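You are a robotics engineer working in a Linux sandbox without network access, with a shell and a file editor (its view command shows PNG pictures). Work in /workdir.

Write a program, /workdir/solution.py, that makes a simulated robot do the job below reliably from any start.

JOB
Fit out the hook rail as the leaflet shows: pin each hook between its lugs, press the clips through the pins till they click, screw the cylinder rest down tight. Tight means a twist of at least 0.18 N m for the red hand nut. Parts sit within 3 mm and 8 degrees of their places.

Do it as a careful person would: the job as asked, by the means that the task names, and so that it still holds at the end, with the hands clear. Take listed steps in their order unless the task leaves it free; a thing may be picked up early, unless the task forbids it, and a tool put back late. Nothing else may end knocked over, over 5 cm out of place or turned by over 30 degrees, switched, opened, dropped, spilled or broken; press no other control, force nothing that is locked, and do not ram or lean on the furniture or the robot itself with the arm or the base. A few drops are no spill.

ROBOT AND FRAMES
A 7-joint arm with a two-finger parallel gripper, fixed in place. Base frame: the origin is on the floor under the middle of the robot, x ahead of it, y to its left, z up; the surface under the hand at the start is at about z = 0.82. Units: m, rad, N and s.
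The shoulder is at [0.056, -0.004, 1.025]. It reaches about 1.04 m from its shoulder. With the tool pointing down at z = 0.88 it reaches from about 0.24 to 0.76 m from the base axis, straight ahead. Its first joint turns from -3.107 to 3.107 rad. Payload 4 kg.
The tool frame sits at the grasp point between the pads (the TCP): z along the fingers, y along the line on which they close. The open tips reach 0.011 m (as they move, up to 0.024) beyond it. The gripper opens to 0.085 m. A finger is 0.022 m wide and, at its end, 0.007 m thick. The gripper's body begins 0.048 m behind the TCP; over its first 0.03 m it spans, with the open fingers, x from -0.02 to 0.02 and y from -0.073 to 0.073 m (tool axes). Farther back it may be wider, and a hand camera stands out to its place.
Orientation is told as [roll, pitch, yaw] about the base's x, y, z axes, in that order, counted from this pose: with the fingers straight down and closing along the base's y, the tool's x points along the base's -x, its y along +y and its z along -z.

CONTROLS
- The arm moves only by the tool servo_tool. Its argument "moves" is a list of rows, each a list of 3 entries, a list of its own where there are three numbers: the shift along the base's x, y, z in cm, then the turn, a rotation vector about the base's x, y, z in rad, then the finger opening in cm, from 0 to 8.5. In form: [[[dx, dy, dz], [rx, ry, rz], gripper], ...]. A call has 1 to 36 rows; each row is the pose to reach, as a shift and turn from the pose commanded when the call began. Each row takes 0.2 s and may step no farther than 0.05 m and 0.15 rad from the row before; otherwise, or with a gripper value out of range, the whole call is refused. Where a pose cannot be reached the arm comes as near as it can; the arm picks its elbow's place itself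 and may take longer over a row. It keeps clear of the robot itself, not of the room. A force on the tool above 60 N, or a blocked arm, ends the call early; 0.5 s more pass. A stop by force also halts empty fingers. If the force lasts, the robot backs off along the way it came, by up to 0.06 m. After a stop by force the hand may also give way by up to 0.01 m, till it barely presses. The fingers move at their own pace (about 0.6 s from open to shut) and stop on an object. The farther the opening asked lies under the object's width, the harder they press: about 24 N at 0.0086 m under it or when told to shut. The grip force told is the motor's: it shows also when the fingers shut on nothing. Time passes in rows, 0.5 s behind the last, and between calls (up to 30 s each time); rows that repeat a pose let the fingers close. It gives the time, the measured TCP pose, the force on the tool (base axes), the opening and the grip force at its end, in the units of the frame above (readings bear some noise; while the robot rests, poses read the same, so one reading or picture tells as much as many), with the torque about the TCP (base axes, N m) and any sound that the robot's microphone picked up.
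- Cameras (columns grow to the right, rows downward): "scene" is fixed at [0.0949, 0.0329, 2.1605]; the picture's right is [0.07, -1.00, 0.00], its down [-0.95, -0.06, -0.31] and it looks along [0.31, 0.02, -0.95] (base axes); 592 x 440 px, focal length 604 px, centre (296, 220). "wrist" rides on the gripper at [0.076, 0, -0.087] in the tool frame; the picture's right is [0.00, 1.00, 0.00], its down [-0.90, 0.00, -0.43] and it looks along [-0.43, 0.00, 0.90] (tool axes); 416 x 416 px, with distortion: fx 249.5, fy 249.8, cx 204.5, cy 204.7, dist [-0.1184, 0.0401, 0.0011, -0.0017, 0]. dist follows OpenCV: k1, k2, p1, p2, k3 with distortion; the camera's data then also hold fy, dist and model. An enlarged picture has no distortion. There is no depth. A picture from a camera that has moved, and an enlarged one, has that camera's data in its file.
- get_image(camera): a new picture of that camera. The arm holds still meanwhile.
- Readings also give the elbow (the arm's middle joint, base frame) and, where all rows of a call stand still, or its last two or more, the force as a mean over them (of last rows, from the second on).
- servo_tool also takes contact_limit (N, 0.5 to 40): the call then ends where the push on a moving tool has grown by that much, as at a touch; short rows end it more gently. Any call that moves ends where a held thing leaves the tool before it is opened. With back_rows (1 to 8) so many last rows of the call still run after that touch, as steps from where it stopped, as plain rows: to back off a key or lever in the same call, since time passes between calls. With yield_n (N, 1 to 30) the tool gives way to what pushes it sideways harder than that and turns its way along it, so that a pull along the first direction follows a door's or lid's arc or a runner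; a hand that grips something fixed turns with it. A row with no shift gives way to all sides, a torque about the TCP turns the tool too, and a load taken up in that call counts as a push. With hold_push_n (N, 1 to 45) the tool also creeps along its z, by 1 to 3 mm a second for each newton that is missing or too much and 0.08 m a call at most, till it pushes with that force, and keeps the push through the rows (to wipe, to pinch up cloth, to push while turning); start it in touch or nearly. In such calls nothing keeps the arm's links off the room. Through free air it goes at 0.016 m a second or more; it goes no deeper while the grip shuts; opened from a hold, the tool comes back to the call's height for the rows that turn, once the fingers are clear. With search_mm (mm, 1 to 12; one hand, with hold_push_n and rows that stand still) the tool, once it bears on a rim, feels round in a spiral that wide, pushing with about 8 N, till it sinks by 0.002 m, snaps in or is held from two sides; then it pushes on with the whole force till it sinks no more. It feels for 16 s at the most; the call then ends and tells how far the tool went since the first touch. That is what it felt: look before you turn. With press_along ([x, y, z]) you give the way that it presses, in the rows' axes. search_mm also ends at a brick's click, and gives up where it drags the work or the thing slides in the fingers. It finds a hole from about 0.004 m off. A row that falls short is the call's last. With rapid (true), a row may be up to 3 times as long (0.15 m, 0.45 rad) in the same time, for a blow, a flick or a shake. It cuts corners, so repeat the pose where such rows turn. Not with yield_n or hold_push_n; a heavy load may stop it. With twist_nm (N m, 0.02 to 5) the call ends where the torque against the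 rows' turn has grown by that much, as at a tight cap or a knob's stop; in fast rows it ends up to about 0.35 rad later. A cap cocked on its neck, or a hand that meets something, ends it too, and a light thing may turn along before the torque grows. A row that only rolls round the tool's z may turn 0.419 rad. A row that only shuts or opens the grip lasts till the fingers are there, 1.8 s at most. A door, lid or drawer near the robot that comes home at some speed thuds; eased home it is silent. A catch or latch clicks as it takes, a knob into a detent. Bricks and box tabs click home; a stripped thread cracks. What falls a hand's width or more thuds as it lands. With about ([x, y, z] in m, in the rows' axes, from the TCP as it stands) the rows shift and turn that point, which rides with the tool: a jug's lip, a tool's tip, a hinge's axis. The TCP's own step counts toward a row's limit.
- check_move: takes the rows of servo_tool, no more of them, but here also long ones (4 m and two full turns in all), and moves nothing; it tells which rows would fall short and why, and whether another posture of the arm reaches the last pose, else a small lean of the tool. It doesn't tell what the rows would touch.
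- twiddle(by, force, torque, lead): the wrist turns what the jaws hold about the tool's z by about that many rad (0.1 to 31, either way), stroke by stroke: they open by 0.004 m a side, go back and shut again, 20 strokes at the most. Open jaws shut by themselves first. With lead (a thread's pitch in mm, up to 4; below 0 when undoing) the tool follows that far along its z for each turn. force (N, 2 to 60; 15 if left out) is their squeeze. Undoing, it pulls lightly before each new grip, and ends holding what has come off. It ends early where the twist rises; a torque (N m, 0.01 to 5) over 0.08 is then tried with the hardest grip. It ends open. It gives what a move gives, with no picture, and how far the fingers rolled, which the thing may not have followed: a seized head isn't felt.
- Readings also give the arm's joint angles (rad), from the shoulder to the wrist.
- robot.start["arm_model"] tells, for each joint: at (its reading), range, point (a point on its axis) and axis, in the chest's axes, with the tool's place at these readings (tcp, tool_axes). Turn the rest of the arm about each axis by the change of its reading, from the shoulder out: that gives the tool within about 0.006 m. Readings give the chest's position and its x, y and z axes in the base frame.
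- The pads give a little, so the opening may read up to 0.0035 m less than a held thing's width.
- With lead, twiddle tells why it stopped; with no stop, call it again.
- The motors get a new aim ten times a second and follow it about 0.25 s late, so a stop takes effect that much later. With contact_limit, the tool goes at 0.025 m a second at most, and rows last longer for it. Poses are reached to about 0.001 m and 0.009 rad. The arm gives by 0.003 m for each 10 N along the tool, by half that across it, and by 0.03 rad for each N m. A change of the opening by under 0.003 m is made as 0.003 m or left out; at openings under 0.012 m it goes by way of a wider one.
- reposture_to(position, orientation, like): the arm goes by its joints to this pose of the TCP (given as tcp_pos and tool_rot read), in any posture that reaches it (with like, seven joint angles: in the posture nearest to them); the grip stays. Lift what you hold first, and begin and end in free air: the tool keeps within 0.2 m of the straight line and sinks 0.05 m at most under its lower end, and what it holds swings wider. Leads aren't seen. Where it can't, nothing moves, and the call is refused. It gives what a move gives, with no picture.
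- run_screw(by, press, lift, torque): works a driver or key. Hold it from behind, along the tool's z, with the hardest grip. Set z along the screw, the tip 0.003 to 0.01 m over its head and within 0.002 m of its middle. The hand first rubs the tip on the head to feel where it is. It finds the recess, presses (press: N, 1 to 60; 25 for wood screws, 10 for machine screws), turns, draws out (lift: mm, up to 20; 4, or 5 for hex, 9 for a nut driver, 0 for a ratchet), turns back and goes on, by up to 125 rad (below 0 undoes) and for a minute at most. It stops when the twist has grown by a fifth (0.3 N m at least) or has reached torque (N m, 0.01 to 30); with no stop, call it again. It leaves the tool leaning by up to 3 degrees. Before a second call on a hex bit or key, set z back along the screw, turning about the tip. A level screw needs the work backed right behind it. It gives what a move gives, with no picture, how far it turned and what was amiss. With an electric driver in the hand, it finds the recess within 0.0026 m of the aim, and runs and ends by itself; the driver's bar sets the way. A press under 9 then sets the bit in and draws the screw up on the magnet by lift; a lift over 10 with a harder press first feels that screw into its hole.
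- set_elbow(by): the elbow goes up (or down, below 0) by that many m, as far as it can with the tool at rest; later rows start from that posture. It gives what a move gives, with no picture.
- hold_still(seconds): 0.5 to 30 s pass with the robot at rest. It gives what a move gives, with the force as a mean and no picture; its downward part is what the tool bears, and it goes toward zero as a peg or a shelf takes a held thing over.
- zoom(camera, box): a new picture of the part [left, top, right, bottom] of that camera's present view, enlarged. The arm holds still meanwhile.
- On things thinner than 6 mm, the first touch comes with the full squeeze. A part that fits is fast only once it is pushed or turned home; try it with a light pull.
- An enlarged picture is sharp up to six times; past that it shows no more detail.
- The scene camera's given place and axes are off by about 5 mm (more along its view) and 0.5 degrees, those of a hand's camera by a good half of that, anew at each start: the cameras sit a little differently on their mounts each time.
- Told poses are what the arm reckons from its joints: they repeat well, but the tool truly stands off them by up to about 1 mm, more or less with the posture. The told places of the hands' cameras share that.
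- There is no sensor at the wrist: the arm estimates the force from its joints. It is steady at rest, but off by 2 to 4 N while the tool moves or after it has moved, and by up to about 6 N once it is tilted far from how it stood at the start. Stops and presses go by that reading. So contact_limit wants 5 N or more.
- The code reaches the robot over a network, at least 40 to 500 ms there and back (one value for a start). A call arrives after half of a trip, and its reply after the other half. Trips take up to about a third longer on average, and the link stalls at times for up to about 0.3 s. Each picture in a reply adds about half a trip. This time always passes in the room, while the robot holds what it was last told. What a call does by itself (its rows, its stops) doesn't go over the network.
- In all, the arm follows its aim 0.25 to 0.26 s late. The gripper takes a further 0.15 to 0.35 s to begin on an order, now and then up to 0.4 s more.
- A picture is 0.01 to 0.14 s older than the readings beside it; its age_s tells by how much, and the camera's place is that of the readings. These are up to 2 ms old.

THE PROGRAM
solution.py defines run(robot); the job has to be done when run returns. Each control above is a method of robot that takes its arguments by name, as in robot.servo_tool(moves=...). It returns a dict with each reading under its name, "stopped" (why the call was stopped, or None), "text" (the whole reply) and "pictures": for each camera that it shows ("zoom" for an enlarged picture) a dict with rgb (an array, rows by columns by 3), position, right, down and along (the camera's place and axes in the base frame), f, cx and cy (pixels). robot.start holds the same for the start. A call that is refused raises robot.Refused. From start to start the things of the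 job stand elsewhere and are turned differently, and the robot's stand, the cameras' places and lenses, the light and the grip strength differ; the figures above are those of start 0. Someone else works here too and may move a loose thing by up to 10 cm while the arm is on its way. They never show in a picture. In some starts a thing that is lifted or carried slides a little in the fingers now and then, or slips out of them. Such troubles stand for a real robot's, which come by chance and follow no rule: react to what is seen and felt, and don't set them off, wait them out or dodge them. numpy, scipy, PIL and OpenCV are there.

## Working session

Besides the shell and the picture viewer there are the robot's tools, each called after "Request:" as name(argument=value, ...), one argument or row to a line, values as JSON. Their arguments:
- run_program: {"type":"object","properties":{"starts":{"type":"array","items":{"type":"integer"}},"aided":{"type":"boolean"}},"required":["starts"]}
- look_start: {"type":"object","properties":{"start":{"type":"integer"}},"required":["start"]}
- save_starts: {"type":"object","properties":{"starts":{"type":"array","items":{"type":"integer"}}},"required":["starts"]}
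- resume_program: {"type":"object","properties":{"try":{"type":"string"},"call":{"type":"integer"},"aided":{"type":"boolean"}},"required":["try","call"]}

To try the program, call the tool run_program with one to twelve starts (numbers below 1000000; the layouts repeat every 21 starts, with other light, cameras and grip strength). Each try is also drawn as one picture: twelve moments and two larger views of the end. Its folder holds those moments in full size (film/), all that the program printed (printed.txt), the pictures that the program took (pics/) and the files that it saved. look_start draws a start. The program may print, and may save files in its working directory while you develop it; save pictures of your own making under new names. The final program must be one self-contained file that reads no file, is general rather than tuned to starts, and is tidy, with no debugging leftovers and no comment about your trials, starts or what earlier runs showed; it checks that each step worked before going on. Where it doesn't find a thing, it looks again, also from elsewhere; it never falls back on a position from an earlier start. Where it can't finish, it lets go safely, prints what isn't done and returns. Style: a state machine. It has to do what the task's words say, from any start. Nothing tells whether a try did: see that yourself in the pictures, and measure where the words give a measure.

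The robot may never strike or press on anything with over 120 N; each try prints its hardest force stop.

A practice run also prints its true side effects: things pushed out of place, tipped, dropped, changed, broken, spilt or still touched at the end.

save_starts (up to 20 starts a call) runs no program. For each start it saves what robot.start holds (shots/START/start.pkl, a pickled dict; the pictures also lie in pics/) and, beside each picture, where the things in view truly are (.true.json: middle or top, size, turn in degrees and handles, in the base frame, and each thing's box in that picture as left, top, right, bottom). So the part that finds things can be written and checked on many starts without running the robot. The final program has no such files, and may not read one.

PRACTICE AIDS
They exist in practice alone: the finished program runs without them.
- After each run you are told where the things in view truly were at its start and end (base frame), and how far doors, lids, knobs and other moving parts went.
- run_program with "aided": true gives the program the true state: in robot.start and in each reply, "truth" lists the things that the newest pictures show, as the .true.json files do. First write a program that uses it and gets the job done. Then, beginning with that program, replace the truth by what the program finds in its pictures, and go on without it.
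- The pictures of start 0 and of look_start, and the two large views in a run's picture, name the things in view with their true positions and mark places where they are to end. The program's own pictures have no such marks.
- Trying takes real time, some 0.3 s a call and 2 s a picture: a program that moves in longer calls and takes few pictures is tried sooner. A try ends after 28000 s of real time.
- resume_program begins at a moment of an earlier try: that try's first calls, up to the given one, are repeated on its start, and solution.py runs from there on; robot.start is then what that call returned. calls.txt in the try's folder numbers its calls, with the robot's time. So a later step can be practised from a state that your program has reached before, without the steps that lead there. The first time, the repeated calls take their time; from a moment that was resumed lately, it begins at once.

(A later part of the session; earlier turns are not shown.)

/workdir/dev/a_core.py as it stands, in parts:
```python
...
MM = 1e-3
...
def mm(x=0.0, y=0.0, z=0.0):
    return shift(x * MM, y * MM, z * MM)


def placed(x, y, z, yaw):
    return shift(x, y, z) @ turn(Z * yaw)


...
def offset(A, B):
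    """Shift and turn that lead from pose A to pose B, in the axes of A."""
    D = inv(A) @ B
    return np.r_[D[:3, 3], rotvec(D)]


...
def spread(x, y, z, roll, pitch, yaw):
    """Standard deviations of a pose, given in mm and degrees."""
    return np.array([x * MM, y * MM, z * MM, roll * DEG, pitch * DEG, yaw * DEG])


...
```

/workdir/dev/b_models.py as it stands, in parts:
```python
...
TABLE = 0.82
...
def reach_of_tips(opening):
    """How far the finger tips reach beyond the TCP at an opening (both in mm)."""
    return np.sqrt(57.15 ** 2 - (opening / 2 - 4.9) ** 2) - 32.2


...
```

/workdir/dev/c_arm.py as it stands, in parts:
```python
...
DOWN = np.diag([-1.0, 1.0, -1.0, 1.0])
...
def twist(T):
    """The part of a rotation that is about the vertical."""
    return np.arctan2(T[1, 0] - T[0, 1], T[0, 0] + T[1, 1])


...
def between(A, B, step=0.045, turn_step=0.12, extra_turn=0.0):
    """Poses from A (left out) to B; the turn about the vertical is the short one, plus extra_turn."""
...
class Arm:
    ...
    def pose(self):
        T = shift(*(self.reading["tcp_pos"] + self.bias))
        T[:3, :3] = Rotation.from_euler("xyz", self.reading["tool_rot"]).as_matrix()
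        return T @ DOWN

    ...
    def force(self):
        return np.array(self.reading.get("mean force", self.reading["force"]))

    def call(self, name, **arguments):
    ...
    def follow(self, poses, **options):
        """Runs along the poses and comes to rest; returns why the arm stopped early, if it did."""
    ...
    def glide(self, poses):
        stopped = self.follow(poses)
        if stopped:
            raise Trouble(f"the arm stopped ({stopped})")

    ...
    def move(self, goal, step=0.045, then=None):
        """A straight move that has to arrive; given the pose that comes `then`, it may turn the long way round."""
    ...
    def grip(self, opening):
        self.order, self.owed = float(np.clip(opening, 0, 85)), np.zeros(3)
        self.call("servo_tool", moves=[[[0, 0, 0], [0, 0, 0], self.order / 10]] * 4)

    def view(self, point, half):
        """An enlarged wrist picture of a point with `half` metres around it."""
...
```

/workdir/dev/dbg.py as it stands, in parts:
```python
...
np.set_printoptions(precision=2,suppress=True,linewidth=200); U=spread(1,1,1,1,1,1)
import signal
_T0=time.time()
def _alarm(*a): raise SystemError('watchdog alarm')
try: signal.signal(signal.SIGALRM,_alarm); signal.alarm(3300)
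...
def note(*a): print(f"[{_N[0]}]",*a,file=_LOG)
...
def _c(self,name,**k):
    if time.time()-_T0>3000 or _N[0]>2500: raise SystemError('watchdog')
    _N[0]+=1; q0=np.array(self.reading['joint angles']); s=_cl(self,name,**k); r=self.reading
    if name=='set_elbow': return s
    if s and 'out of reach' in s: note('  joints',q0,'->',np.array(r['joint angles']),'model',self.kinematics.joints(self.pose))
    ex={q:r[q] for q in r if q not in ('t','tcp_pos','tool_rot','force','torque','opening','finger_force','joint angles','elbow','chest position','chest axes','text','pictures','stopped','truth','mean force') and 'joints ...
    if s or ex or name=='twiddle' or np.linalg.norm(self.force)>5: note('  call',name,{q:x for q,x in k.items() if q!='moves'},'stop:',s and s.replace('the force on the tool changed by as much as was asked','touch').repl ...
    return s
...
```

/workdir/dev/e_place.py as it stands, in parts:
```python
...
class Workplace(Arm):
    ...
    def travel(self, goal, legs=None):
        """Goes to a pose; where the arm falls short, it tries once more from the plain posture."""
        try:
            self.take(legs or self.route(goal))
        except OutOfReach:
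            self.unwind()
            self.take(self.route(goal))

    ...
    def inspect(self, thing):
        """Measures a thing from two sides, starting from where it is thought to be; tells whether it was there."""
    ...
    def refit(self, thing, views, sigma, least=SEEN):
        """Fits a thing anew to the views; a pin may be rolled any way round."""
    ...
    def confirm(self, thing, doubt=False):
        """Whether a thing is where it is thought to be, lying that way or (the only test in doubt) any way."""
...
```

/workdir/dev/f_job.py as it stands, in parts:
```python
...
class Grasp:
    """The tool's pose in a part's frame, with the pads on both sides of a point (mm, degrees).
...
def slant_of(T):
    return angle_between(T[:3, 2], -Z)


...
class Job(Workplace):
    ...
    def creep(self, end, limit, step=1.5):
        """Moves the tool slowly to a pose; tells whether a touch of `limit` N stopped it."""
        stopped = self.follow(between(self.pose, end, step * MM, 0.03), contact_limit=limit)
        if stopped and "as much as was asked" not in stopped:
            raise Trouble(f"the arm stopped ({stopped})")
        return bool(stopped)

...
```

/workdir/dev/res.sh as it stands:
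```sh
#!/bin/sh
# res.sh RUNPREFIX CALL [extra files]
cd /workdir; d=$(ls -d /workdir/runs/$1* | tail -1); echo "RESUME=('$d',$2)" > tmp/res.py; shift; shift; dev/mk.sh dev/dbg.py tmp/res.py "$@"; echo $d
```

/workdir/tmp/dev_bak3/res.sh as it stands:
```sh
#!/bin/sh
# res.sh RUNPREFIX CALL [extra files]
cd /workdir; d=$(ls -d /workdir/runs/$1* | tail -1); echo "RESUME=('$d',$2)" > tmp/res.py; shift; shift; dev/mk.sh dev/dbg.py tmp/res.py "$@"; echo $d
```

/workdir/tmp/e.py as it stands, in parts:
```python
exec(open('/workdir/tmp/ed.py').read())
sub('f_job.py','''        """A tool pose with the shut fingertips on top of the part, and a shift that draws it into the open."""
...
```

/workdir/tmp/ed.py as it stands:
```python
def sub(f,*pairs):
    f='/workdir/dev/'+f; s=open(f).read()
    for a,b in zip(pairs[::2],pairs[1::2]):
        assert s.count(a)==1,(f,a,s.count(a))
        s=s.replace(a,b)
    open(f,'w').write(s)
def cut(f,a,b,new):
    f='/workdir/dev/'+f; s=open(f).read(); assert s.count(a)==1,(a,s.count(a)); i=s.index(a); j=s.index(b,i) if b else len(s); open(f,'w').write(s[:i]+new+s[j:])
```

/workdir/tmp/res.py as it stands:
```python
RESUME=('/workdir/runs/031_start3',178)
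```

```bash
cd /workdir; python3 - <<'EOF'
exec(open('/workdir/tmp/ed.py').read())
sub('dbg.py',"if time.time()-_T0>3000 or _N[0]>2500:","if time.time()-_T0>1500 or _N[0]>(RESUME[1]+CAP if 'RESUME' in globals() else 1200):","import signal\n","import signal\nCAP=300\n")
EOF
cat > tmp/x.py <<'EOF'
CAP=420
def EXPERIMENT(j):
    p=j.part; j.inspect(p)
    loop, legs, ends = ((0, 9.45, 37.8), 21.3,0), ((0, 3.9, 3), 10.2,0), ((0, 6, 24), 48.2,90)
    plan=[(loop,d,u) for _ in range(2) for d,u in ((0,3.5),(2,3.5),(4,3.5),(0,1.2),(2,1.2),(4,1.2))]+[(s,d,2) for s in (legs,ends) for d in (0,2,4)]
    for (pt,w,roll),deep,under in plan:
        gs=[Grasp(pt,w,0,spin,roll*(-1 if spin else 1),lean,0,-0.8) for spin in (0,180) for lean in (90,-90)]
        g=min([g for g in gs if slant_of(p.pose@g.tool)<.3],key=lambda g:np.linalg.norm(offset(j.pose,p.pose@g.tool)[3:]))
        def level():
            T=p.pose@g.tool; return placed(*T[:3,3],twist(T@DOWN))@DOWN
        j.gap=w+12; j.order=j.gap; j.move(level()@mm(z=-40))
        if not j.refit(p,[j.view(p.centre,0.04)],spread(.3,5,5,10,.3,.3)):
            j.grip(85)
            if not j.confirm(p): note('lost'); return
            j.grip(j.gap); j.travel(level()@mm(z=-40))
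        T=level(); j.order=w+5; j.move(mm(z=3)@T); f0=j.force
        hit=j.creep(mm(z=-5)@T,5,0.7); z0=j.pose[2,3]; f1=j.force[2]-f0[2]
        if deep: j.glide([mm(z=-deep)@j.pose])
        f2=j.force[2]-f0[2]; z1=j.pose[2,3]
        j.grip(w-under); w1=j.opening; f3=j.force[2]-f0[2]; z2=j.pose[2,3]; ff=j.reading['finger_force']; w2=0
        if ff>5:
            j.follow(between(j.pose,mm(z=10)@j.pose,3*MM)); j.call('hold_still',seconds=6); w2=j.opening; ff=(ff,j.reading['finger_force'])
            j.follow(between(j.pose,mm(z=-9.5+deep)@j.pose,3*MM))
        note('EXP',w,'deep',deep,'under',under,'touch',hit,'z',(np.array([z0,z1,z2])-reach_of_tips(w)*MM-TABLE)/MM,'F',np.array([f1,f2,f3]),'w',round(w1,1),round(w2,1),ff)
        j.grip(j.gap)
EOF
dev/res.sh 031_start8 493 tmp/x.py
```

```text
/workdir/runs/031_start8
```

Request:
resume_program(
  try="031_start8",
  call=493,
  aided=true,
)

```text
start 8: the program crashed; ended at 1278 s after 137 calls; force stops 0; side effects: none; picture: runs/035_start8/film.png
truly, at the start (base frame, m): cylinder hook middle [0.652, 0.019, 0.873], turned -134.0 degrees; clevis pin middle [0.471, -0.434, 0.827], turned -96.0 degrees; hose hook middle [0.699, 0.066, 0.865], turned -134.0 degrees; clevis pin middle [0.35, -0.432, 0.845], turned -82.0 degrees; cylinder rest middle [0.585, -0.116, 0.828], turned -145.0 degrees; red hand nut middle [0.502, -0.174, 0.83], turned 78.0 degrees; hook block middle [0.681, 0.037, 0.829], turned -134.0 degrees
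truly, at the end (base frame, m): cylinder hook middle [0.711, -0.16, 0.931], turned -135.0 degrees; clevis pin middle [0.715, -0.169, 0.901], turned -134.0 degrees; hose hook middle [0.565, -0.309, 0.923], turned -135.0 degrees; clevis pin middle [0.572, -0.311, 0.901], turned 46.0 degrees; cylinder rest middle [0.585, -0.116, 0.828], turned -145.0 degrees; hitch clip middle [0.377, -0.259, 0.831], turned -75.0 degrees; red hand nut middle [0.502, -0.174, 0.83], turned 78.0 degrees; pin block middle [0.35, -0.436, 0.832], turned -171.0 degrees; hook block middle [0.681, 0.037, 0.829], turned -134.0 degrees; leaflet middle [0.851, -0.315, 0.953], turned -128.0 degrees
Traceback (most recent call last):
  File "solution.py", line 2194, in run
    if 'EXPERIMENT' in globals(): EXPERIMENT(j)
                                  ~~~~~~~~~~^^^
  File "solution.py", line 2215, in EXPERIMENT
    T=level(); j.order=w+5; j.move(mm(z=3)@T); f0=j.force
                            ~~~~~~^^^^^^^^^^^
  File "solution.py", line 659, in move
    raise OutOfReach("the arm fell short")
<run_path>.OutOfReach: the arm fell short
```

```bash
cd /workdir; grep "EXP\|lost\|none\|peak" runs/035_start8/log.txt | sed 's/  */ /g' | cut -c1-230
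```

```text
[505] EXP 21.3 deep 0 under 3.5 touch True z [-0.97 -0.97 -0.57] F [1.23 1.23 1.62] w 21.2 21.2 (18.2, 18.1)
[512] EXP 21.3 deep 2 under 3.5 touch True z [-0.76 -0.76 1.74] F [1.47 5.21 9.25] w 17.3 0 1.8
[523] EXP 21.3 deep 4 under 3.5 touch True z [-1.21 -1.21 -1.01] F [ 1.67 10.05 10.39] w 21.2 21.2 (19.3, 19.3)
[529] EXP 21.3 deep 0 under 1.2 touch True z [-1.04 -1.04 -0.84] F [1.17 1.17 2.68] w 24.4 0 3.1
[536] EXP 21.3 deep 2 under 1.2 touch True z [-0.97 -1.07 -0.67] F [0.44 4.43 5.36] w 21.2 0 3.4
[546] EXP 21.3 deep 4 under 1.2 touch True z [-0.81 -0.91 -0.51] F [ 1.36 10.08 9.91] w 21.2 21.2 (31.1, 30.5)
[552] EXP 21.3 deep 0 under 3.5 touch True z [-1.01 -1.01 1.69] F [1.86 1.86 3.17] w 17.7 0 0.0
[562] EXP 21.3 deep 2 under 3.5 touch True z [-1.2 -1.2 1.5] F [6.3 4.2 7.07] w 16.3 17.7 (5.4, 0.2)
[572] EXP 21.3 deep 4 under 3.5 touch True z [-1.24 -1.24 -0.94] F [1.12 9.49 9.68] w 21.2 17.3 (19.2, 0.0)
[579] EXP 21.3 deep 0 under 1.2 touch True z [-0.86 -0.86 1.84] F [1.62 1.62 3.84] w 19.6 0 0.1
[589] EXP 21.3 deep 2 under 1.2 touch True z [-0.88 -0.88 -0.58] F [1.82 5.28 5.95] w 21.2 21.2 (30.8, 30.3)
[596] EXP 21.3 deep 4 under 1.2 touch True z [-0.76 -0.86 -0.56] F [ 0.52 9.68 10.43] w 21.2 0 5.0
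[603] EXP 10.2 deep 0 under 2 touch True z [-0.61 -0.61 1.19] F [1.58 1.58 3.59] w 0.0 0 1.1
[630] peak MB 177 cpu 11
```

```bash
cd /workdir; wc -l dev/*.py; cat dev/mk.sh; cat dev/res.sh; ls runs 2>/dev/null | tail -5; ls
```

```text
   339 dev/a_core.py
   163 dev/b_models.py
    61 dev/ba.py
    32 dev/ba2.py
    16 dev/ba3.py
   209 dev/c_arm.py
    85 dev/calib.py
   262 dev/d_find.py
   122 dev/dbg.py
    44 dev/drop.py
    12 dev/e1.py
    32 dev/e2.py
    36 dev/e3.py
   419 dev/e_place.py
   684 dev/f_job.py
    74 dev/lib0.py
    25 dev/tools.py
    14 dev/x1.py
    19 dev/x2.py
    14 dev/x3.py
  2662 total
#!/bin/sh
cd /workdir; cat dev/a_core.py dev/b_models.py dev/c_arm.py dev/d_find.py dev/e_place.py $(ls dev/f_job.py 2>/dev/null) "$@" > solution.py; python3 -c "import ast;ast.parse(open('solution.py').read())"
#!/bin/sh
# res.sh RUNPREFIX CALL [extra files]
cd /workdir; d=$(ls -d /workdir/runs/$1* | tail -1); echo "RESUME=('$d',$2)" > tmp/res.py; shift; shift; dev/mk.sh dev/dbg.py tmp/res.py "$@"; echo $d
031_start8
032_start8
033_start8
034_start3
035_start8
dev
pics
runs
shots
solution.py
start0
tmp
```

```bash
cd /workdir; sed -n 1,420p dev/f_job.py
```

```text
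# ---------------------------------------------------------------- ways to take a part and to set it down

STEEPEST = 62 * DEG
REGRASP = 10


class Grasp:
    """The tool's pose in a part's frame, with the pads on both sides of a point (mm, degrees).

    Without spin the pads close along y and the camera is toward -x; a lean below zero tips the hand toward
    its camera. side shifts the pads toward the camera, and depth is how far their tips pass the point.
    A depth below zero makes it a pinch: the tips feel for what the part lies on, and close gently.
    """

    def __init__(self, point, width, cost, spin=0, roll=0, lean=0, side=0, depth=8):
        R = Rotation.from_euler("ZXY", (spin, roll, lean), degrees=True).as_rotvec()
        self.tool = mm(*point) @ turn(R) @ DOWN @ mm(side, 0, depth - reach_of_tips(width))
        self.point, self.width, self.cost, self.pinch = np.array(point) * MM, width, cost, depth < 0

    @lru_cache(maxsize=None)
    def fits(self, shape):
        """Whether the hand, a little open, comes to this grasp without meeting the rest of the part."""
        part = Obstacles([Thing("", shape, pose=np.eye(4))], -np.inf)
        return all(part.clearance(hand_shape(round(self.width + 7)), self.tool @ mm(z=-back)) > 0 for back in (0, 15, 30))


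def grasps_all_round(point, width, depths, spin=0, roll=0, cost=3, leans=range(0, 360, 15)):
    """Grasps from all sides across one line, also with the corners of the pads, for a part that has fallen anyhow."""
    return [Grasp(point, width, cost + (max(depths) - depth) / 2 + abs(side) / 5, spin + flip, -roll if flip else roll, lean,
                  side * (11 - min(depth, 6)), depth)
            for flip, lean, side, depth in product((0, 180), leans, (0, -1, 1), depths)]


def hook_grasps(point, depths, flats, edges):
    """By its faces from above; a fallen hook also by its eye, by the flats of its strap, or across its edges."""
    grasps = [Grasp(point, 12, 0.7 * (spin > 0) + abs(lean) / 40 + (depth < max(depths)), spin, lean=lean, depth=depth)
              for spin, lean, depth in product((-90, 90), (0, -12, 12, -25, 25, -40, 40), depths)]
    for spot in ((0, 0, 4), *edges):
        grasps += grasps_all_round(spot, 12, (8, 4), 90)
    for spot, width, roll in [((0, 0, 0), 26, 0), ((0, -6, 0), 26, 90), *flats]:
        grasps += grasps_all_round(spot, width, (4.4, 3), 0, roll)
    return grasps


def pin_grasps():
    """By the head, to push it in; by the shank or by its ends, to lay it down the right way up."""
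    grasps = [Grasp((-HEAD_LENGTH / 2, 0, 0), 2 * HEAD_RADIUS, 0.6 * (way < 0) + abs(side - 8) / 10 + (6 - depth) / 2,
                    90 - 90 * way, roll * way, lean * way, side * way, depth)
              for roll, way, lean, side, depth in product((0, -5, 5, -10, 10, -14, 14, -20, 20, -30, 30), (1, -1),
                                                          (0, -3, -6, -12, -20, -30), (8, 10, 3), (6, 4.5, 3, 2))]
    slants = [(0, 3.5), *product((-35, -15, 15, 35, 45, 55, 75), (3.2, 4.5))]
    for x, roll, way, (lean, depth) in product((19, 32), range(0, 360, 15), (1, -1), slants):
        grasps.append(Grasp((x, 0, 0), 2 * SHANK_RADIUS, 5.2 - depth / 2 + (x > 19), 90 - 90 * way, roll * way, lean * way,
                            np.sign(lean) * (11 - depth) * way, depth))
    for roll in range(0, 360, 30):
        grasps += [Grasp((16.4, 0, 0), HEAD_LENGTH + PIN_LENGTH, 5, spin, 0, roll, depth=3) for spin in (-90, 90)]
    return grasps


def clip_grasps():
    """The pads reach well down the straight leg, which keeps the clip upright while it is pressed.

    A fallen clip is also taken across its loop from any side, by its faces, or with a pinch where it lies flat.
    """
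    loop, legs, ends = ((0, 9.45, 37.8), 21.3), ((0, 3.9, 3), 10.2), ((0, 6, 24), 48.2)
    grasps = [Grasp(*loop, 0.7 * (way > 0) + abs(lean - 10) / 25 + (15 - depth) / 2, 90 - 90 * way, 0, lean * way, -side * way, depth)
              for way, lean, (depth, side) in product((1, -1), (10, 7, 15, 22, 30, 40), ((15, 8), (13, 8), (11, 7), (8, 3)))]
    grasps += grasps_all_round(*loop, (7, 5, 3.5), cost=5) + grasps_all_round(*legs, (5,), cost=7)
    grasps += grasps_all_round(loop[0], 2.4, (9, 6, 2), 90, cost=5)
    for y, z in ((4, 18), (4, 4), (18, 38), (9, 46), (0, 34)):
        grasps += grasps_all_round((0, y, z), 2.4, (2.5,), 90, cost=8)
    return grasps + [Grasp(*spot, cost + abs(side) / 5, spin, roll * (-1 if spin else 1), lean, side, -0.8)
                     for spot, roll, cost in ((loop, 0, 7), (ends, 90, 8), (legs, 0, 8))
                     for spin, lean, side in product((0, 180), (90, -90), (0, -6, 6))]


def rest_grasps():
    """By the band from above; a fallen rest also by the band from any side, or by its plate."""
    spots = {a: apply(shift(y=-182.4) @ turn(Z * a * DEG), (0, 148.5, 12)) for a in (0, -9.5, 9.5, -17, 17)}
    grasps = [Grasp(spot, 3.2, abs(a) / 12 + abs(lean) / 30, a + spin, lean=lean, depth=depth) for a, spot in spots.items()
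              for spin, (lean, depth) in product((0, 180), ((0, 6.5), (-15, 3.5), (15, 3.5), (-30, 2), (30, 2)))]
    for a in (-9.5, 9.5, -17, 17):
        grasps += grasps_all_round(spots[a] - 4 * Z, 3.2, (4,), a, cost=4)
    for y in (0, -18):
        grasps += grasps_all_round((0, y, 2), 30, (4, 0.8), 90, cost=4)
    return grasps + grasps_all_round((0, 0, 2), REST_THICKNESS, (8,), 0, 90, 4)


def nut_grasps():
    """Between the lobes or across two of them, and from any side, since the nut may have fallen over."""
    grasps = grasps_all_round((0, 0, 10), NUT_HEIGHT, (5,), 0, 90, 5)
    for spin in range(0, 360, 30):
        width, cost = (30.3, 0.5) if spin % 60 else (26.5, 0)
        grasps += [Grasp((0, 0, 14), width, cost + abs(lean) / 30 + (11 - depth) / 5, spin, 0, lean, depth=depth)
                   for lean, depth in product((0, -8, 8, -15, 15, -22, 22), (11, 8, 5.5))]
        grasps += grasps_all_round((0, 0, 13.5), width, (7, 4), spin, cost=cost + 2) if spin < 180 else []
    return grasps


class Goal:
    """A pose for a part, reached along `way` over the last `run` mm; the hand may slant by `slant` at most.

    Its seat costs nothing; any other place costs the more, the more regrasps are still to come. leads_on tells
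    whether the part can be taken on from there to a cheaper goal (None while that is not known).
    """

    def __init__(self, pose, run, way=-Z, cost=0.0, slant=STEEPEST, leads_on=None):
        self.pose, self.run, self.way, self.cost, self.slant = pose, run * MM, way, cost, slant
        self.final, self.snug = cost == 0, cost < REGRASP
        self.leads_on = self.snug or leads_on

    def short(self, pose):
        """How far a pose lies before the goal, along the way."""
        return (self.pose[:3, 3] - pose[:3, 3]) @ self.way

    def before(self, distance):
        return shift(*(-distance * self.way)) @ self.pose


class Step:
    """A step of the leaflet: a part, its seat on the rail, and the point of the part that goes in first.

    The part is pushed in with `push` N, and is in once it is less than `slack` mm from its seat.
    """

    def __init__(self, part, seat, run, grasps, push, slack, lead=(0, 0, 0), way=-Z):
        self.part, self.seat, self.run, self.way = part, seat, run, way
        self.grasps, self.push, self.slack, self.lead = grasps, push, slack * MM, np.array(lead) * MM
        self.attempts, self.fast = 0, False


def slant_of(T):
    return angle_between(T[:3, 2], -Z)


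# ---------------------------------------------------------------- the job

BACK_OFF = 40
TIGHT = 0.3
PATIENCE = 24


class Job(Workplace):
    """The state machine. Each state is a method that returns the next one, or raises Trouble."""

    def __init__(self, robot):
        super().__init__(robot)
        hooks = [hook_grasps((0, -8, 68), (27, 18), [((0, -13, 52), 35.9, 0), ((0, 3, 28), 4, 0)], [(0, 3, 35), (0, -13, 72)]),
                 hook_grasps((0, -5, 37), (21, 11), [((0, -26, 55), 4, 0), ((0, -11, 38), 4, 90)], [(0, -8, 37), (0, -26, 54)])]
        pins, clips, self.steps = pin_grasps(), clip_grasps(), []
        for k, side in enumerate((-1, 1)):
            pin = mm(side * (LUG_CENTRE + LUG_OUTER + 0.5), 0, PIN_LEVEL - 0.3) @ turn(Z * np.pi * k)
            self.steps += [Step(self.hooks[k], mm(side * LUG_CENTRE, -0.7, PIN_LEVEL), 32, hooks[k], 5, 5, (0, 0, -13)),
                           Step(self.pins[k], pin, PIN_LENGTH + 4, pins, 10, 3, (PIN_LENGTH, 0, 0), X),
                           Step(self.clips[k], pin @ mm(CROSS_HOLE, 0, -12), 22, clips, 5, 3)]
        self.steps += [Step(self.rest, mm(z=RAIL_TOP), 21, rest_grasps(), 5, 3),
                       Step(self.nut, mm(z=RAIL_TOP + REST_THICKNESS), 18, nut_grasps(), 5, 10)]
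        self.step = self.grasp = self.goal = self.back = None
        self.goals, self.gap, self.daring, self.straight_on = [], 85, 0.0, False
        self.setbacks, self.surveyed = 0, False

    @property
    def part(self):
        return self.step.part

    def run(self):
        state = self.survey
        while state:
            try:
                state = state()
            except Trouble as trouble:
                print(f"Trouble: {trouble}.")
                self.setbacks += 1
                if self.step:
                    self.step.attempts += 1
                spent = self.setbacks > 12 or self.step and self.step.attempts > PATIENCE + 6
                state = None if state == self.finish else self.finish if spent else self.recover
        undone = [step.part.name for step in self.steps if not step.part.fitted]
        print(f"Not done: {', '.join(undone)}." if undone else "The hook rail is fitted out.")

    # ------------------------------------------------------------ planning

    def seat(self, step):
        """Where the part of a step belongs; a clip belongs in its pin as that really lies."""
        seat = self.rail.pose @ step.seat
        if step.part in self.clips:
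            seat[:2, 3] = apply(self.pins[self.clips.index(step.part)].pose, np.array([CROSS_HOLE, 0, 3]) * MM)[:2]
        return Goal(seat, step.run, seat[:3, :3] @ step.way)

    def engaged(self):
        """Whether the part is on its way into its seat, so that it can only go on or back."""
        seat, pose = self.seat(self.step), self.part.pose
        short = seat.short(pose)
        return (self.part in [*self.pins, *self.clips, self.nut] and short < seat.run - 5 * MM
                and np.linalg.norm(apply(pose, self.step.lead) - apply(seat.before(short), self.step.lead)) < 3.5 * MM
                and angle_between(pose[:3, :3] @ self.step.way, seat.way) < 15 * DEG)

    def seated(self, step):
        miss = offset(self.seat(step).pose, step.part.pose)
        turned = angle_between(step.part.pose[:3, 2], Z) if step.part is self.nut else np.linalg.norm(miss[3:])
        return np.linalg.norm(miss[:3]) < 2.2 * MM and turned < 6.5 * DEG

    def free_spot(self):
        """A place on the table before the rail that has room round it and is easy to reach."""
        obstacles = Obstacles(self.around(self.part))
        spots = [placed(*(self.rail.pose @ mm(x, y))[:2, 3], TABLE, 0) for x in range(-280, 281, 40) for y in (-110, -150, -190)]
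        return max(spots, key=lambda T: obstacles.clearance(NUT, T, 0, 0.11) - abs(np.linalg.norm(T[:2, 3]) - 0.5) / 2
                   - np.linalg.norm(T[:3, 3] - self.part.centre) / 20)

    def ledges(self):
        """Poses in which a clip lies flat on the base of a block, its loop out over the edge for the pads to get round."""
        obstacles, poses = Obstacles(self.around(self.part)), []
        for block in self.around(*self.loose[2:], self.rail, self.leaflet):
            half = block.shape.halves[0] / MM
            for quarter, share, pitch in product(range(4), (-0.75, -0.35, 0, 0.35, 0.75), (90, -90)):
                edge = turn(Z * quarter * np.pi / 2) @ mm(half[quarter % 2], share * half[1 - quarter % 2], 2 * half[2] + 3.2)
                poses.append(block.pose @ edge @ mm(7.5) @ turn(Z * (90 - pitch) * DEG) @ turn(Y * pitch * DEG) @ mm(0, -7, -37.8))
        return [T for T in poses if obstacles.clearance(CLIP, T) > 1.9 * MM]

    def list_goals(self):
        """Where the part may go next, cheapest first: its seat, or another place from which it is taken anew.

        A clip that is held by its faces can be let go aslant, to fall flat. Failing all else, a part that lies
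        in a tight place is brought into the open.
        """
        part, seat, run, spot = self.part, self.seat(self.step), self.step.run, self.free_spot()

        def on_table(lie, regrasps, leads_on=None, height=1.5):
            lie = shift(*-apply(lie, part.shape.model.centre)[:2], height * MM - lowest(part.shape, lie)) @ lie
            return [Goal(spot @ turn(Z * a * DEG) @ lie, 10, cost=REGRASP * regrasps, leads_on=leads_on) for a in range(0, 360, 30)]

        goals = [seat]
        if part is self.nut:
            goals = [Goal(seat.pose @ turn(Z * a * DEG), run, slant=6 * DEG) for a in range(0, 360, 15)]
        elif part in self.pins and not self.engaged():
            goals.append(Goal(seat.before(18 * MM), run - 18, seat.way, REGRASP / 2))
        elif part in self.clips and not self.engaged():
            goals += [Goal(seat.pose @ turn(Z * a * DEG), run, seat.way, REGRASP / 2) for a in (-20, 20, 160, 180, 200)]
            goals += [Goal(T, 10, cost=REGRASP + 3 * np.linalg.norm(T[:3, 3] - part.centre)) for T in self.ledges()]
            for tilt, roll in product((25, -25), range(0, 360, 45)):
                goals += on_table(turn(Y * tilt * DEG) @ turn(X * roll * DEG), 3, leads_on=True, height=5)
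        for regrasps, lies in enumerate([*part.rests, [part.pose]], 1):
            goals += [goal for lie in lies for goal in on_table(lie, regrasps)]
        obstacles = Obstacles(self.around(part))
        if (obstacles.clearance(part.shape, part.pose, 0, 0.07) < obstacles.clearance(NUT, spot, 0, 0.07) - 25 * MM
                or abs(np.linalg.norm(part.centre[:2]) - 0.5) > 0.15):
            goals += on_table(part.pose, len(part.rests) + 2, leads_on=True)
        return sorted(goals, key=lambda goal: goal.cost)

    def obstacles(self, level=TABLE):
        """What the hand must keep clear of at a part that seems to lie on some level."""
        return Obstacles(self.around(self.part), min(level, TABLE))

    def effort(self, obstacles, T, width, end):
        """The cost of working at a tool pose, and the opening with which to come and go; None if it cannot be done.

        The hand comes or goes with open fingers along its own z, and with shut ones to the pose `end`.
        """
        back, least = T @ mm(z=-BACK_OFF), (0.8 - self.daring) * MM
        room = obstacles.clearance(hand_shape(round(width)), T)
        if room < least:
            return None
        strain = max(self.kinematics.strain(P) for P in (T, back, end, shift(z=15 * MM) @ end))
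        if strain >= 1 + self.daring / 2:
            return None
        room = min([room] + [obstacles.clearance(hand_shape(round(width)), P) for P in between(T, end, 10 * MM)])
        for gap, needed in ((width + 12, 1.5 * MM), (width + 7, least)):
            free = min(room, *(obstacles.clearance(hand_shape(round(gap)), P) for P in [T, *between(T, back, 10 * MM)]))
            if free > needed:
                return strain + (slant_of(T) / (40 * DEG)) ** 2 + 0.5 * max(2.5 - free / MM, 0) + 0.3 * (gap < width + 10), gap
        return None

    def best_goal(self, goals, hold, width, limit=np.inf):
        """The cheapest goal under a limit for a part that is held so: (cost, goal, opening), or None."""
        obstacles, best, tool = self.obstacles(), None, inv(hold)
        for goal in goals:
            if goal.cost >= limit:
                break
            if goal.leads_on is False or slant_of(goal.pose @ tool) > goal.slant + self.daring * 10 * DEG:
                continue
            effort = self.effort(obstacles, goal.pose @ tool, width, goal.before(goal.run) @ tool)
            if effort and goal.cost + effort[0] < limit:
                if goal.leads_on is None:
                    goal.leads_on = bool(self.best_grasp(goal.pose, [g for g in self.goals if g.cost < goal.cost - 4], True))
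                if goal.leads_on:
                    limit = goal.cost + effort[0]
                    best = limit, goal, effort[1]
        return best

    def best_grasp(self, pose, goals, any_will_do=False, out=25 * MM * Z):
        """The cheapest grasp that takes the part from a pose to one of the goals: (grasp, opening), or None."""
        obstacles, best, limit = self.obstacles(lowest(self.part.shape, pose)), None, np.inf
        options = [(slant_of(pose @ grasp.tool), grasp) for grasp in self.step.grasps]
        options = [(grasp.cost + (slant / (40 * DEG)) ** 2, grasp) for slant, grasp in options if slant < STEEPEST]
        for least, grasp in sorted(options, key=lambda option: option[0]):
            if least >= limit or (best and any_will_do):
                break
            T = pose @ grasp.tool
            effort = grasp.fits(self.part.shape) and self.effort(obstacles, T, grasp.width, shift(*out) @ T)
            onward = effort and self.best_goal(goals, inv(grasp.tool), grasp.width, limit - grasp.cost - effort[0])
            if onward:
                best, limit = (grasp, effort[1]), grasp.cost + effort[0] + onward[0]
        return best

    def plan(self):
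        """Chooses a grasp, at need with less room to spare; tells whether there is one."""
        part, seat, engaged = self.part, self.seat(self.step), self.engaged()
        short = max(seat.short(part.pose), 0)
        lined_up = part is self.nut or np.linalg.norm(offset(seat.pose, part.pose)[3:]) < 35 * DEG
        for self.daring in (0.0, 0.7):
            self.goals = self.list_goals()
            if engaged and lined_up:
                onward = [Goal(g.pose, short / MM + 1.5, g.way, slant=g.slant) for g in self.goals if g.final]
                best = self.best_grasp(part.pose, onward, out=0 * Z)
                if best:
                    self.goals, self.straight_on = onward, True
                    self.grasp, self.gap = best
                    return True
            best = self.best_grasp(part.pose, self.goals, out=(short - seat.run) * seat.way if engaged else 25 * MM * Z)
            if best:
                self.straight_on = False
                self.grasp, self.gap = best
                return True
        return False

    def plan_drag(self):
        """A tool pose with the shut fingertips on top of the part, and a shift that draws it into the open.

        Where it is hemmed in, a short nudge has to do, another way each time.
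        """
        part, model, hand = self.part, self.part.shape.model, hand_shape(0)
        others, itself = self.obstacles(), Obstacles([part], -np.inf)

        def room(move):
            return others.clearance(part.shape, shift(*move) @ part.pose, 0, 50 * MM)

        def merit(move):
            return room(move) - np.linalg.norm(move) / 8 - abs(np.linalg.norm((part.centre + move)[:2]) - 0.5) / 3

        moves = [apply(turn(Z * a * DEG), X * distance * MM) for a in range(0, 360, 15) for distance in (25, 45, 70)]
        least = min(room(0 * X), 3 * MM) - 2 * MM
        moves = sorted((m for m in moves if all(room(m * share) > least for share in np.arange(1, 9) / 8)), key=merit)[::-1]
        nudges = [apply(turn(Z * (2.4 * self.step.attempts + a * DEG)), X * 12 * MM) for a in range(0, 360, 45)]
        tops = np.maximum(model.n1 @ part.pose[2, :3], model.n2 @ part.pose[2, :3]) > 0.8
        spots = apply(part.pose, (model.a + model.b)[tops] / 2)
        spots = spots[np.linspace(0, len(spots) - 1, min(len(spots), 16)).astype(int)]
        spots = spots[np.argsort(np.linalg.norm((spots - part.centre)[:, :2], axis=1))]
        for choice, lean, spot, spin in product((moves[:12], nudges), (0, 20, -20, 35, 50, 65), spots, range(0, 360, 20)):
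            T = Grasp(spot / MM, 0, 0, spin, 0, lean, 11 * np.sign(lean), 0).tool
            way_in = [mm(z=4) @ T @ mm(z=-back) for back in range(0, BACK_OFF + 1, 10)]
            if (all(self.kinematics.strain(P) < 1 for P in way_in[::4]) and itself.clearance(hand, way_in[0]) > 2 * MM
                    and all(others.clearance(hand, P) > 1 * MM for P in [T, *way_in])):
                for move in choice:
                    end = shift(*move) @ T
                    way_out = [*between(T, end, 8 * MM), mm(z=8) @ end @ mm(z=-BACK_OFF)]
                    if self.kinematics.strain(way_out[-1]) < 1 and all(others.clearance(hand, P) > 1 * MM for P in way_out):
                        return T, move
        raise Trouble(f"there is no way to take the {part.name}")

    def way_up(self):
        """Tool poses that lift the held part, after drawing it from under the rail if need be."""
        obstacles, low = Obstacles(self.around(self.part.holder)), shift(z=8 * MM) @ self.pose
        least = min(self.room(obstacles, low) - 1 * MM, 3 * MM)
        for distance, a in product((0, 15, 30, 45, 60), np.arange(12) * 30 * DEG):
            aside = mm(distance * np.cos(a), distance * np.sin(a)) @ low
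            poses = between(low, aside, 8 * MM) + between(aside, shift(z=0.07) @ aside, 8 * MM)
            if all(self.room(obstacles, T) > least for T in poses) and self.kinematics.strain(aside) < 1:
                return [low, aside, shift(z=18 * MM) @ aside] if distance else [shift(z=18 * MM) @ low]
        return [shift(z=18 * MM) @ low]

    # ------------------------------------------------------------ small moves and looks

    def creep(self, end, limit, step=1.5):
        """Moves the tool slowly to a pose; tells whether a touch of `limit` N stopped it."""
        stopped = self.follow(between(self.pose, end, step * MM, 0.03), contact_limit=limit)
        if stopped and "as much as was asked" not in stopped:
            raise Trouble(f"the arm stopped ({stopped})")
        return bool(stopped)

    def feel_round(self, way):
        """Leads a part that bears on a rim round in a widening spiral, with a growing push along the way."""
        side = unit(np.cross(way, self.pose[:3, 1]))
        turns = np.arange(24)[:, None]
        steps = way * np.minimum(1 + 0.7 * turns, 6) + np.minimum(0.5 + 0.15 * turns, 2) * (
            side * np.cos(0.8 * turns) + np.cross(way, side) * np.sin(0.8 * turns))
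        self.ease()
        self.glide([mm(*step) @ self.pose for step in [*steps, way * 6]])

    def slide_in(self):
        """Pushes the part along the way of its goal, feeling past rims; tells how far before the goal it stopped."""
        goal, step = self.goal, self.step
        beyond = 0 if goal.way[2] > -0.5 and not goal.final else 6 if self.part in [*self.pins, *self.hooks] and goal.final else 3.5
        for tries_left in (2, 1, 0):
            distance = goal.short(self.pose @ self.hold) + beyond * MM
            self.creep(shift(*(goal.way * distance)) @ self.pose, step.push if goal.snug else 5)
            short = goal.short(self.pose @ self.hold)
            if short < step.slack or not (tries_left and goal.snug) or self.part in self.clips:
                break
            self.feel_round(goal.way)
            if goal.short(self.pose @ self.hold) > short - 1 * MM:
                break
        return short

    def see_hold(self):
        """Measures how the part sits in the fingers; it may have slid down, swung or rolled between the pads."""
        model, pads = self.part.shape.model, shift(*apply(self.hold, self.grasp.point))
        view = self.view(apply(self.pose @ self.hold, model.centre), model.radius + 16 * MM)
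        others = self.solids(self.pose[:3, 3], self.part)
        down = pads @ turn(Y * np.arctan2(-view.tool[2, 0], -view.tool[2, 2]))
        rolls = (0, -14, 14, -28, 28) if self.part in self.clips else (0,)
        edge_on = self.part in self.clips and self.grasp.width < 3
        if edge_on:
            moves = [(mm(z=way), spread(0.2, 0.7, 0.5, 2, 0.3, 2)) for way in range(0, 22, 3)]
        else:
            moves = [(np.eye(4), spread(0.7, 0.7, 0.7, 2, 2, 1.5))]
            moves += [(mm(z=way) @ turn(Y * swing * DEG) @ turn(X * roll * DEG), spread(1.2, 0.7, 3, 4, 7, 2))
                      for way, swing, roll in product((1, 6, 11, 16, 21), (0, -18, 18), rolls)]
        holds = [(down @ move @ inv(down) @ self.hold, sigma) for move, sigma in moves]
```

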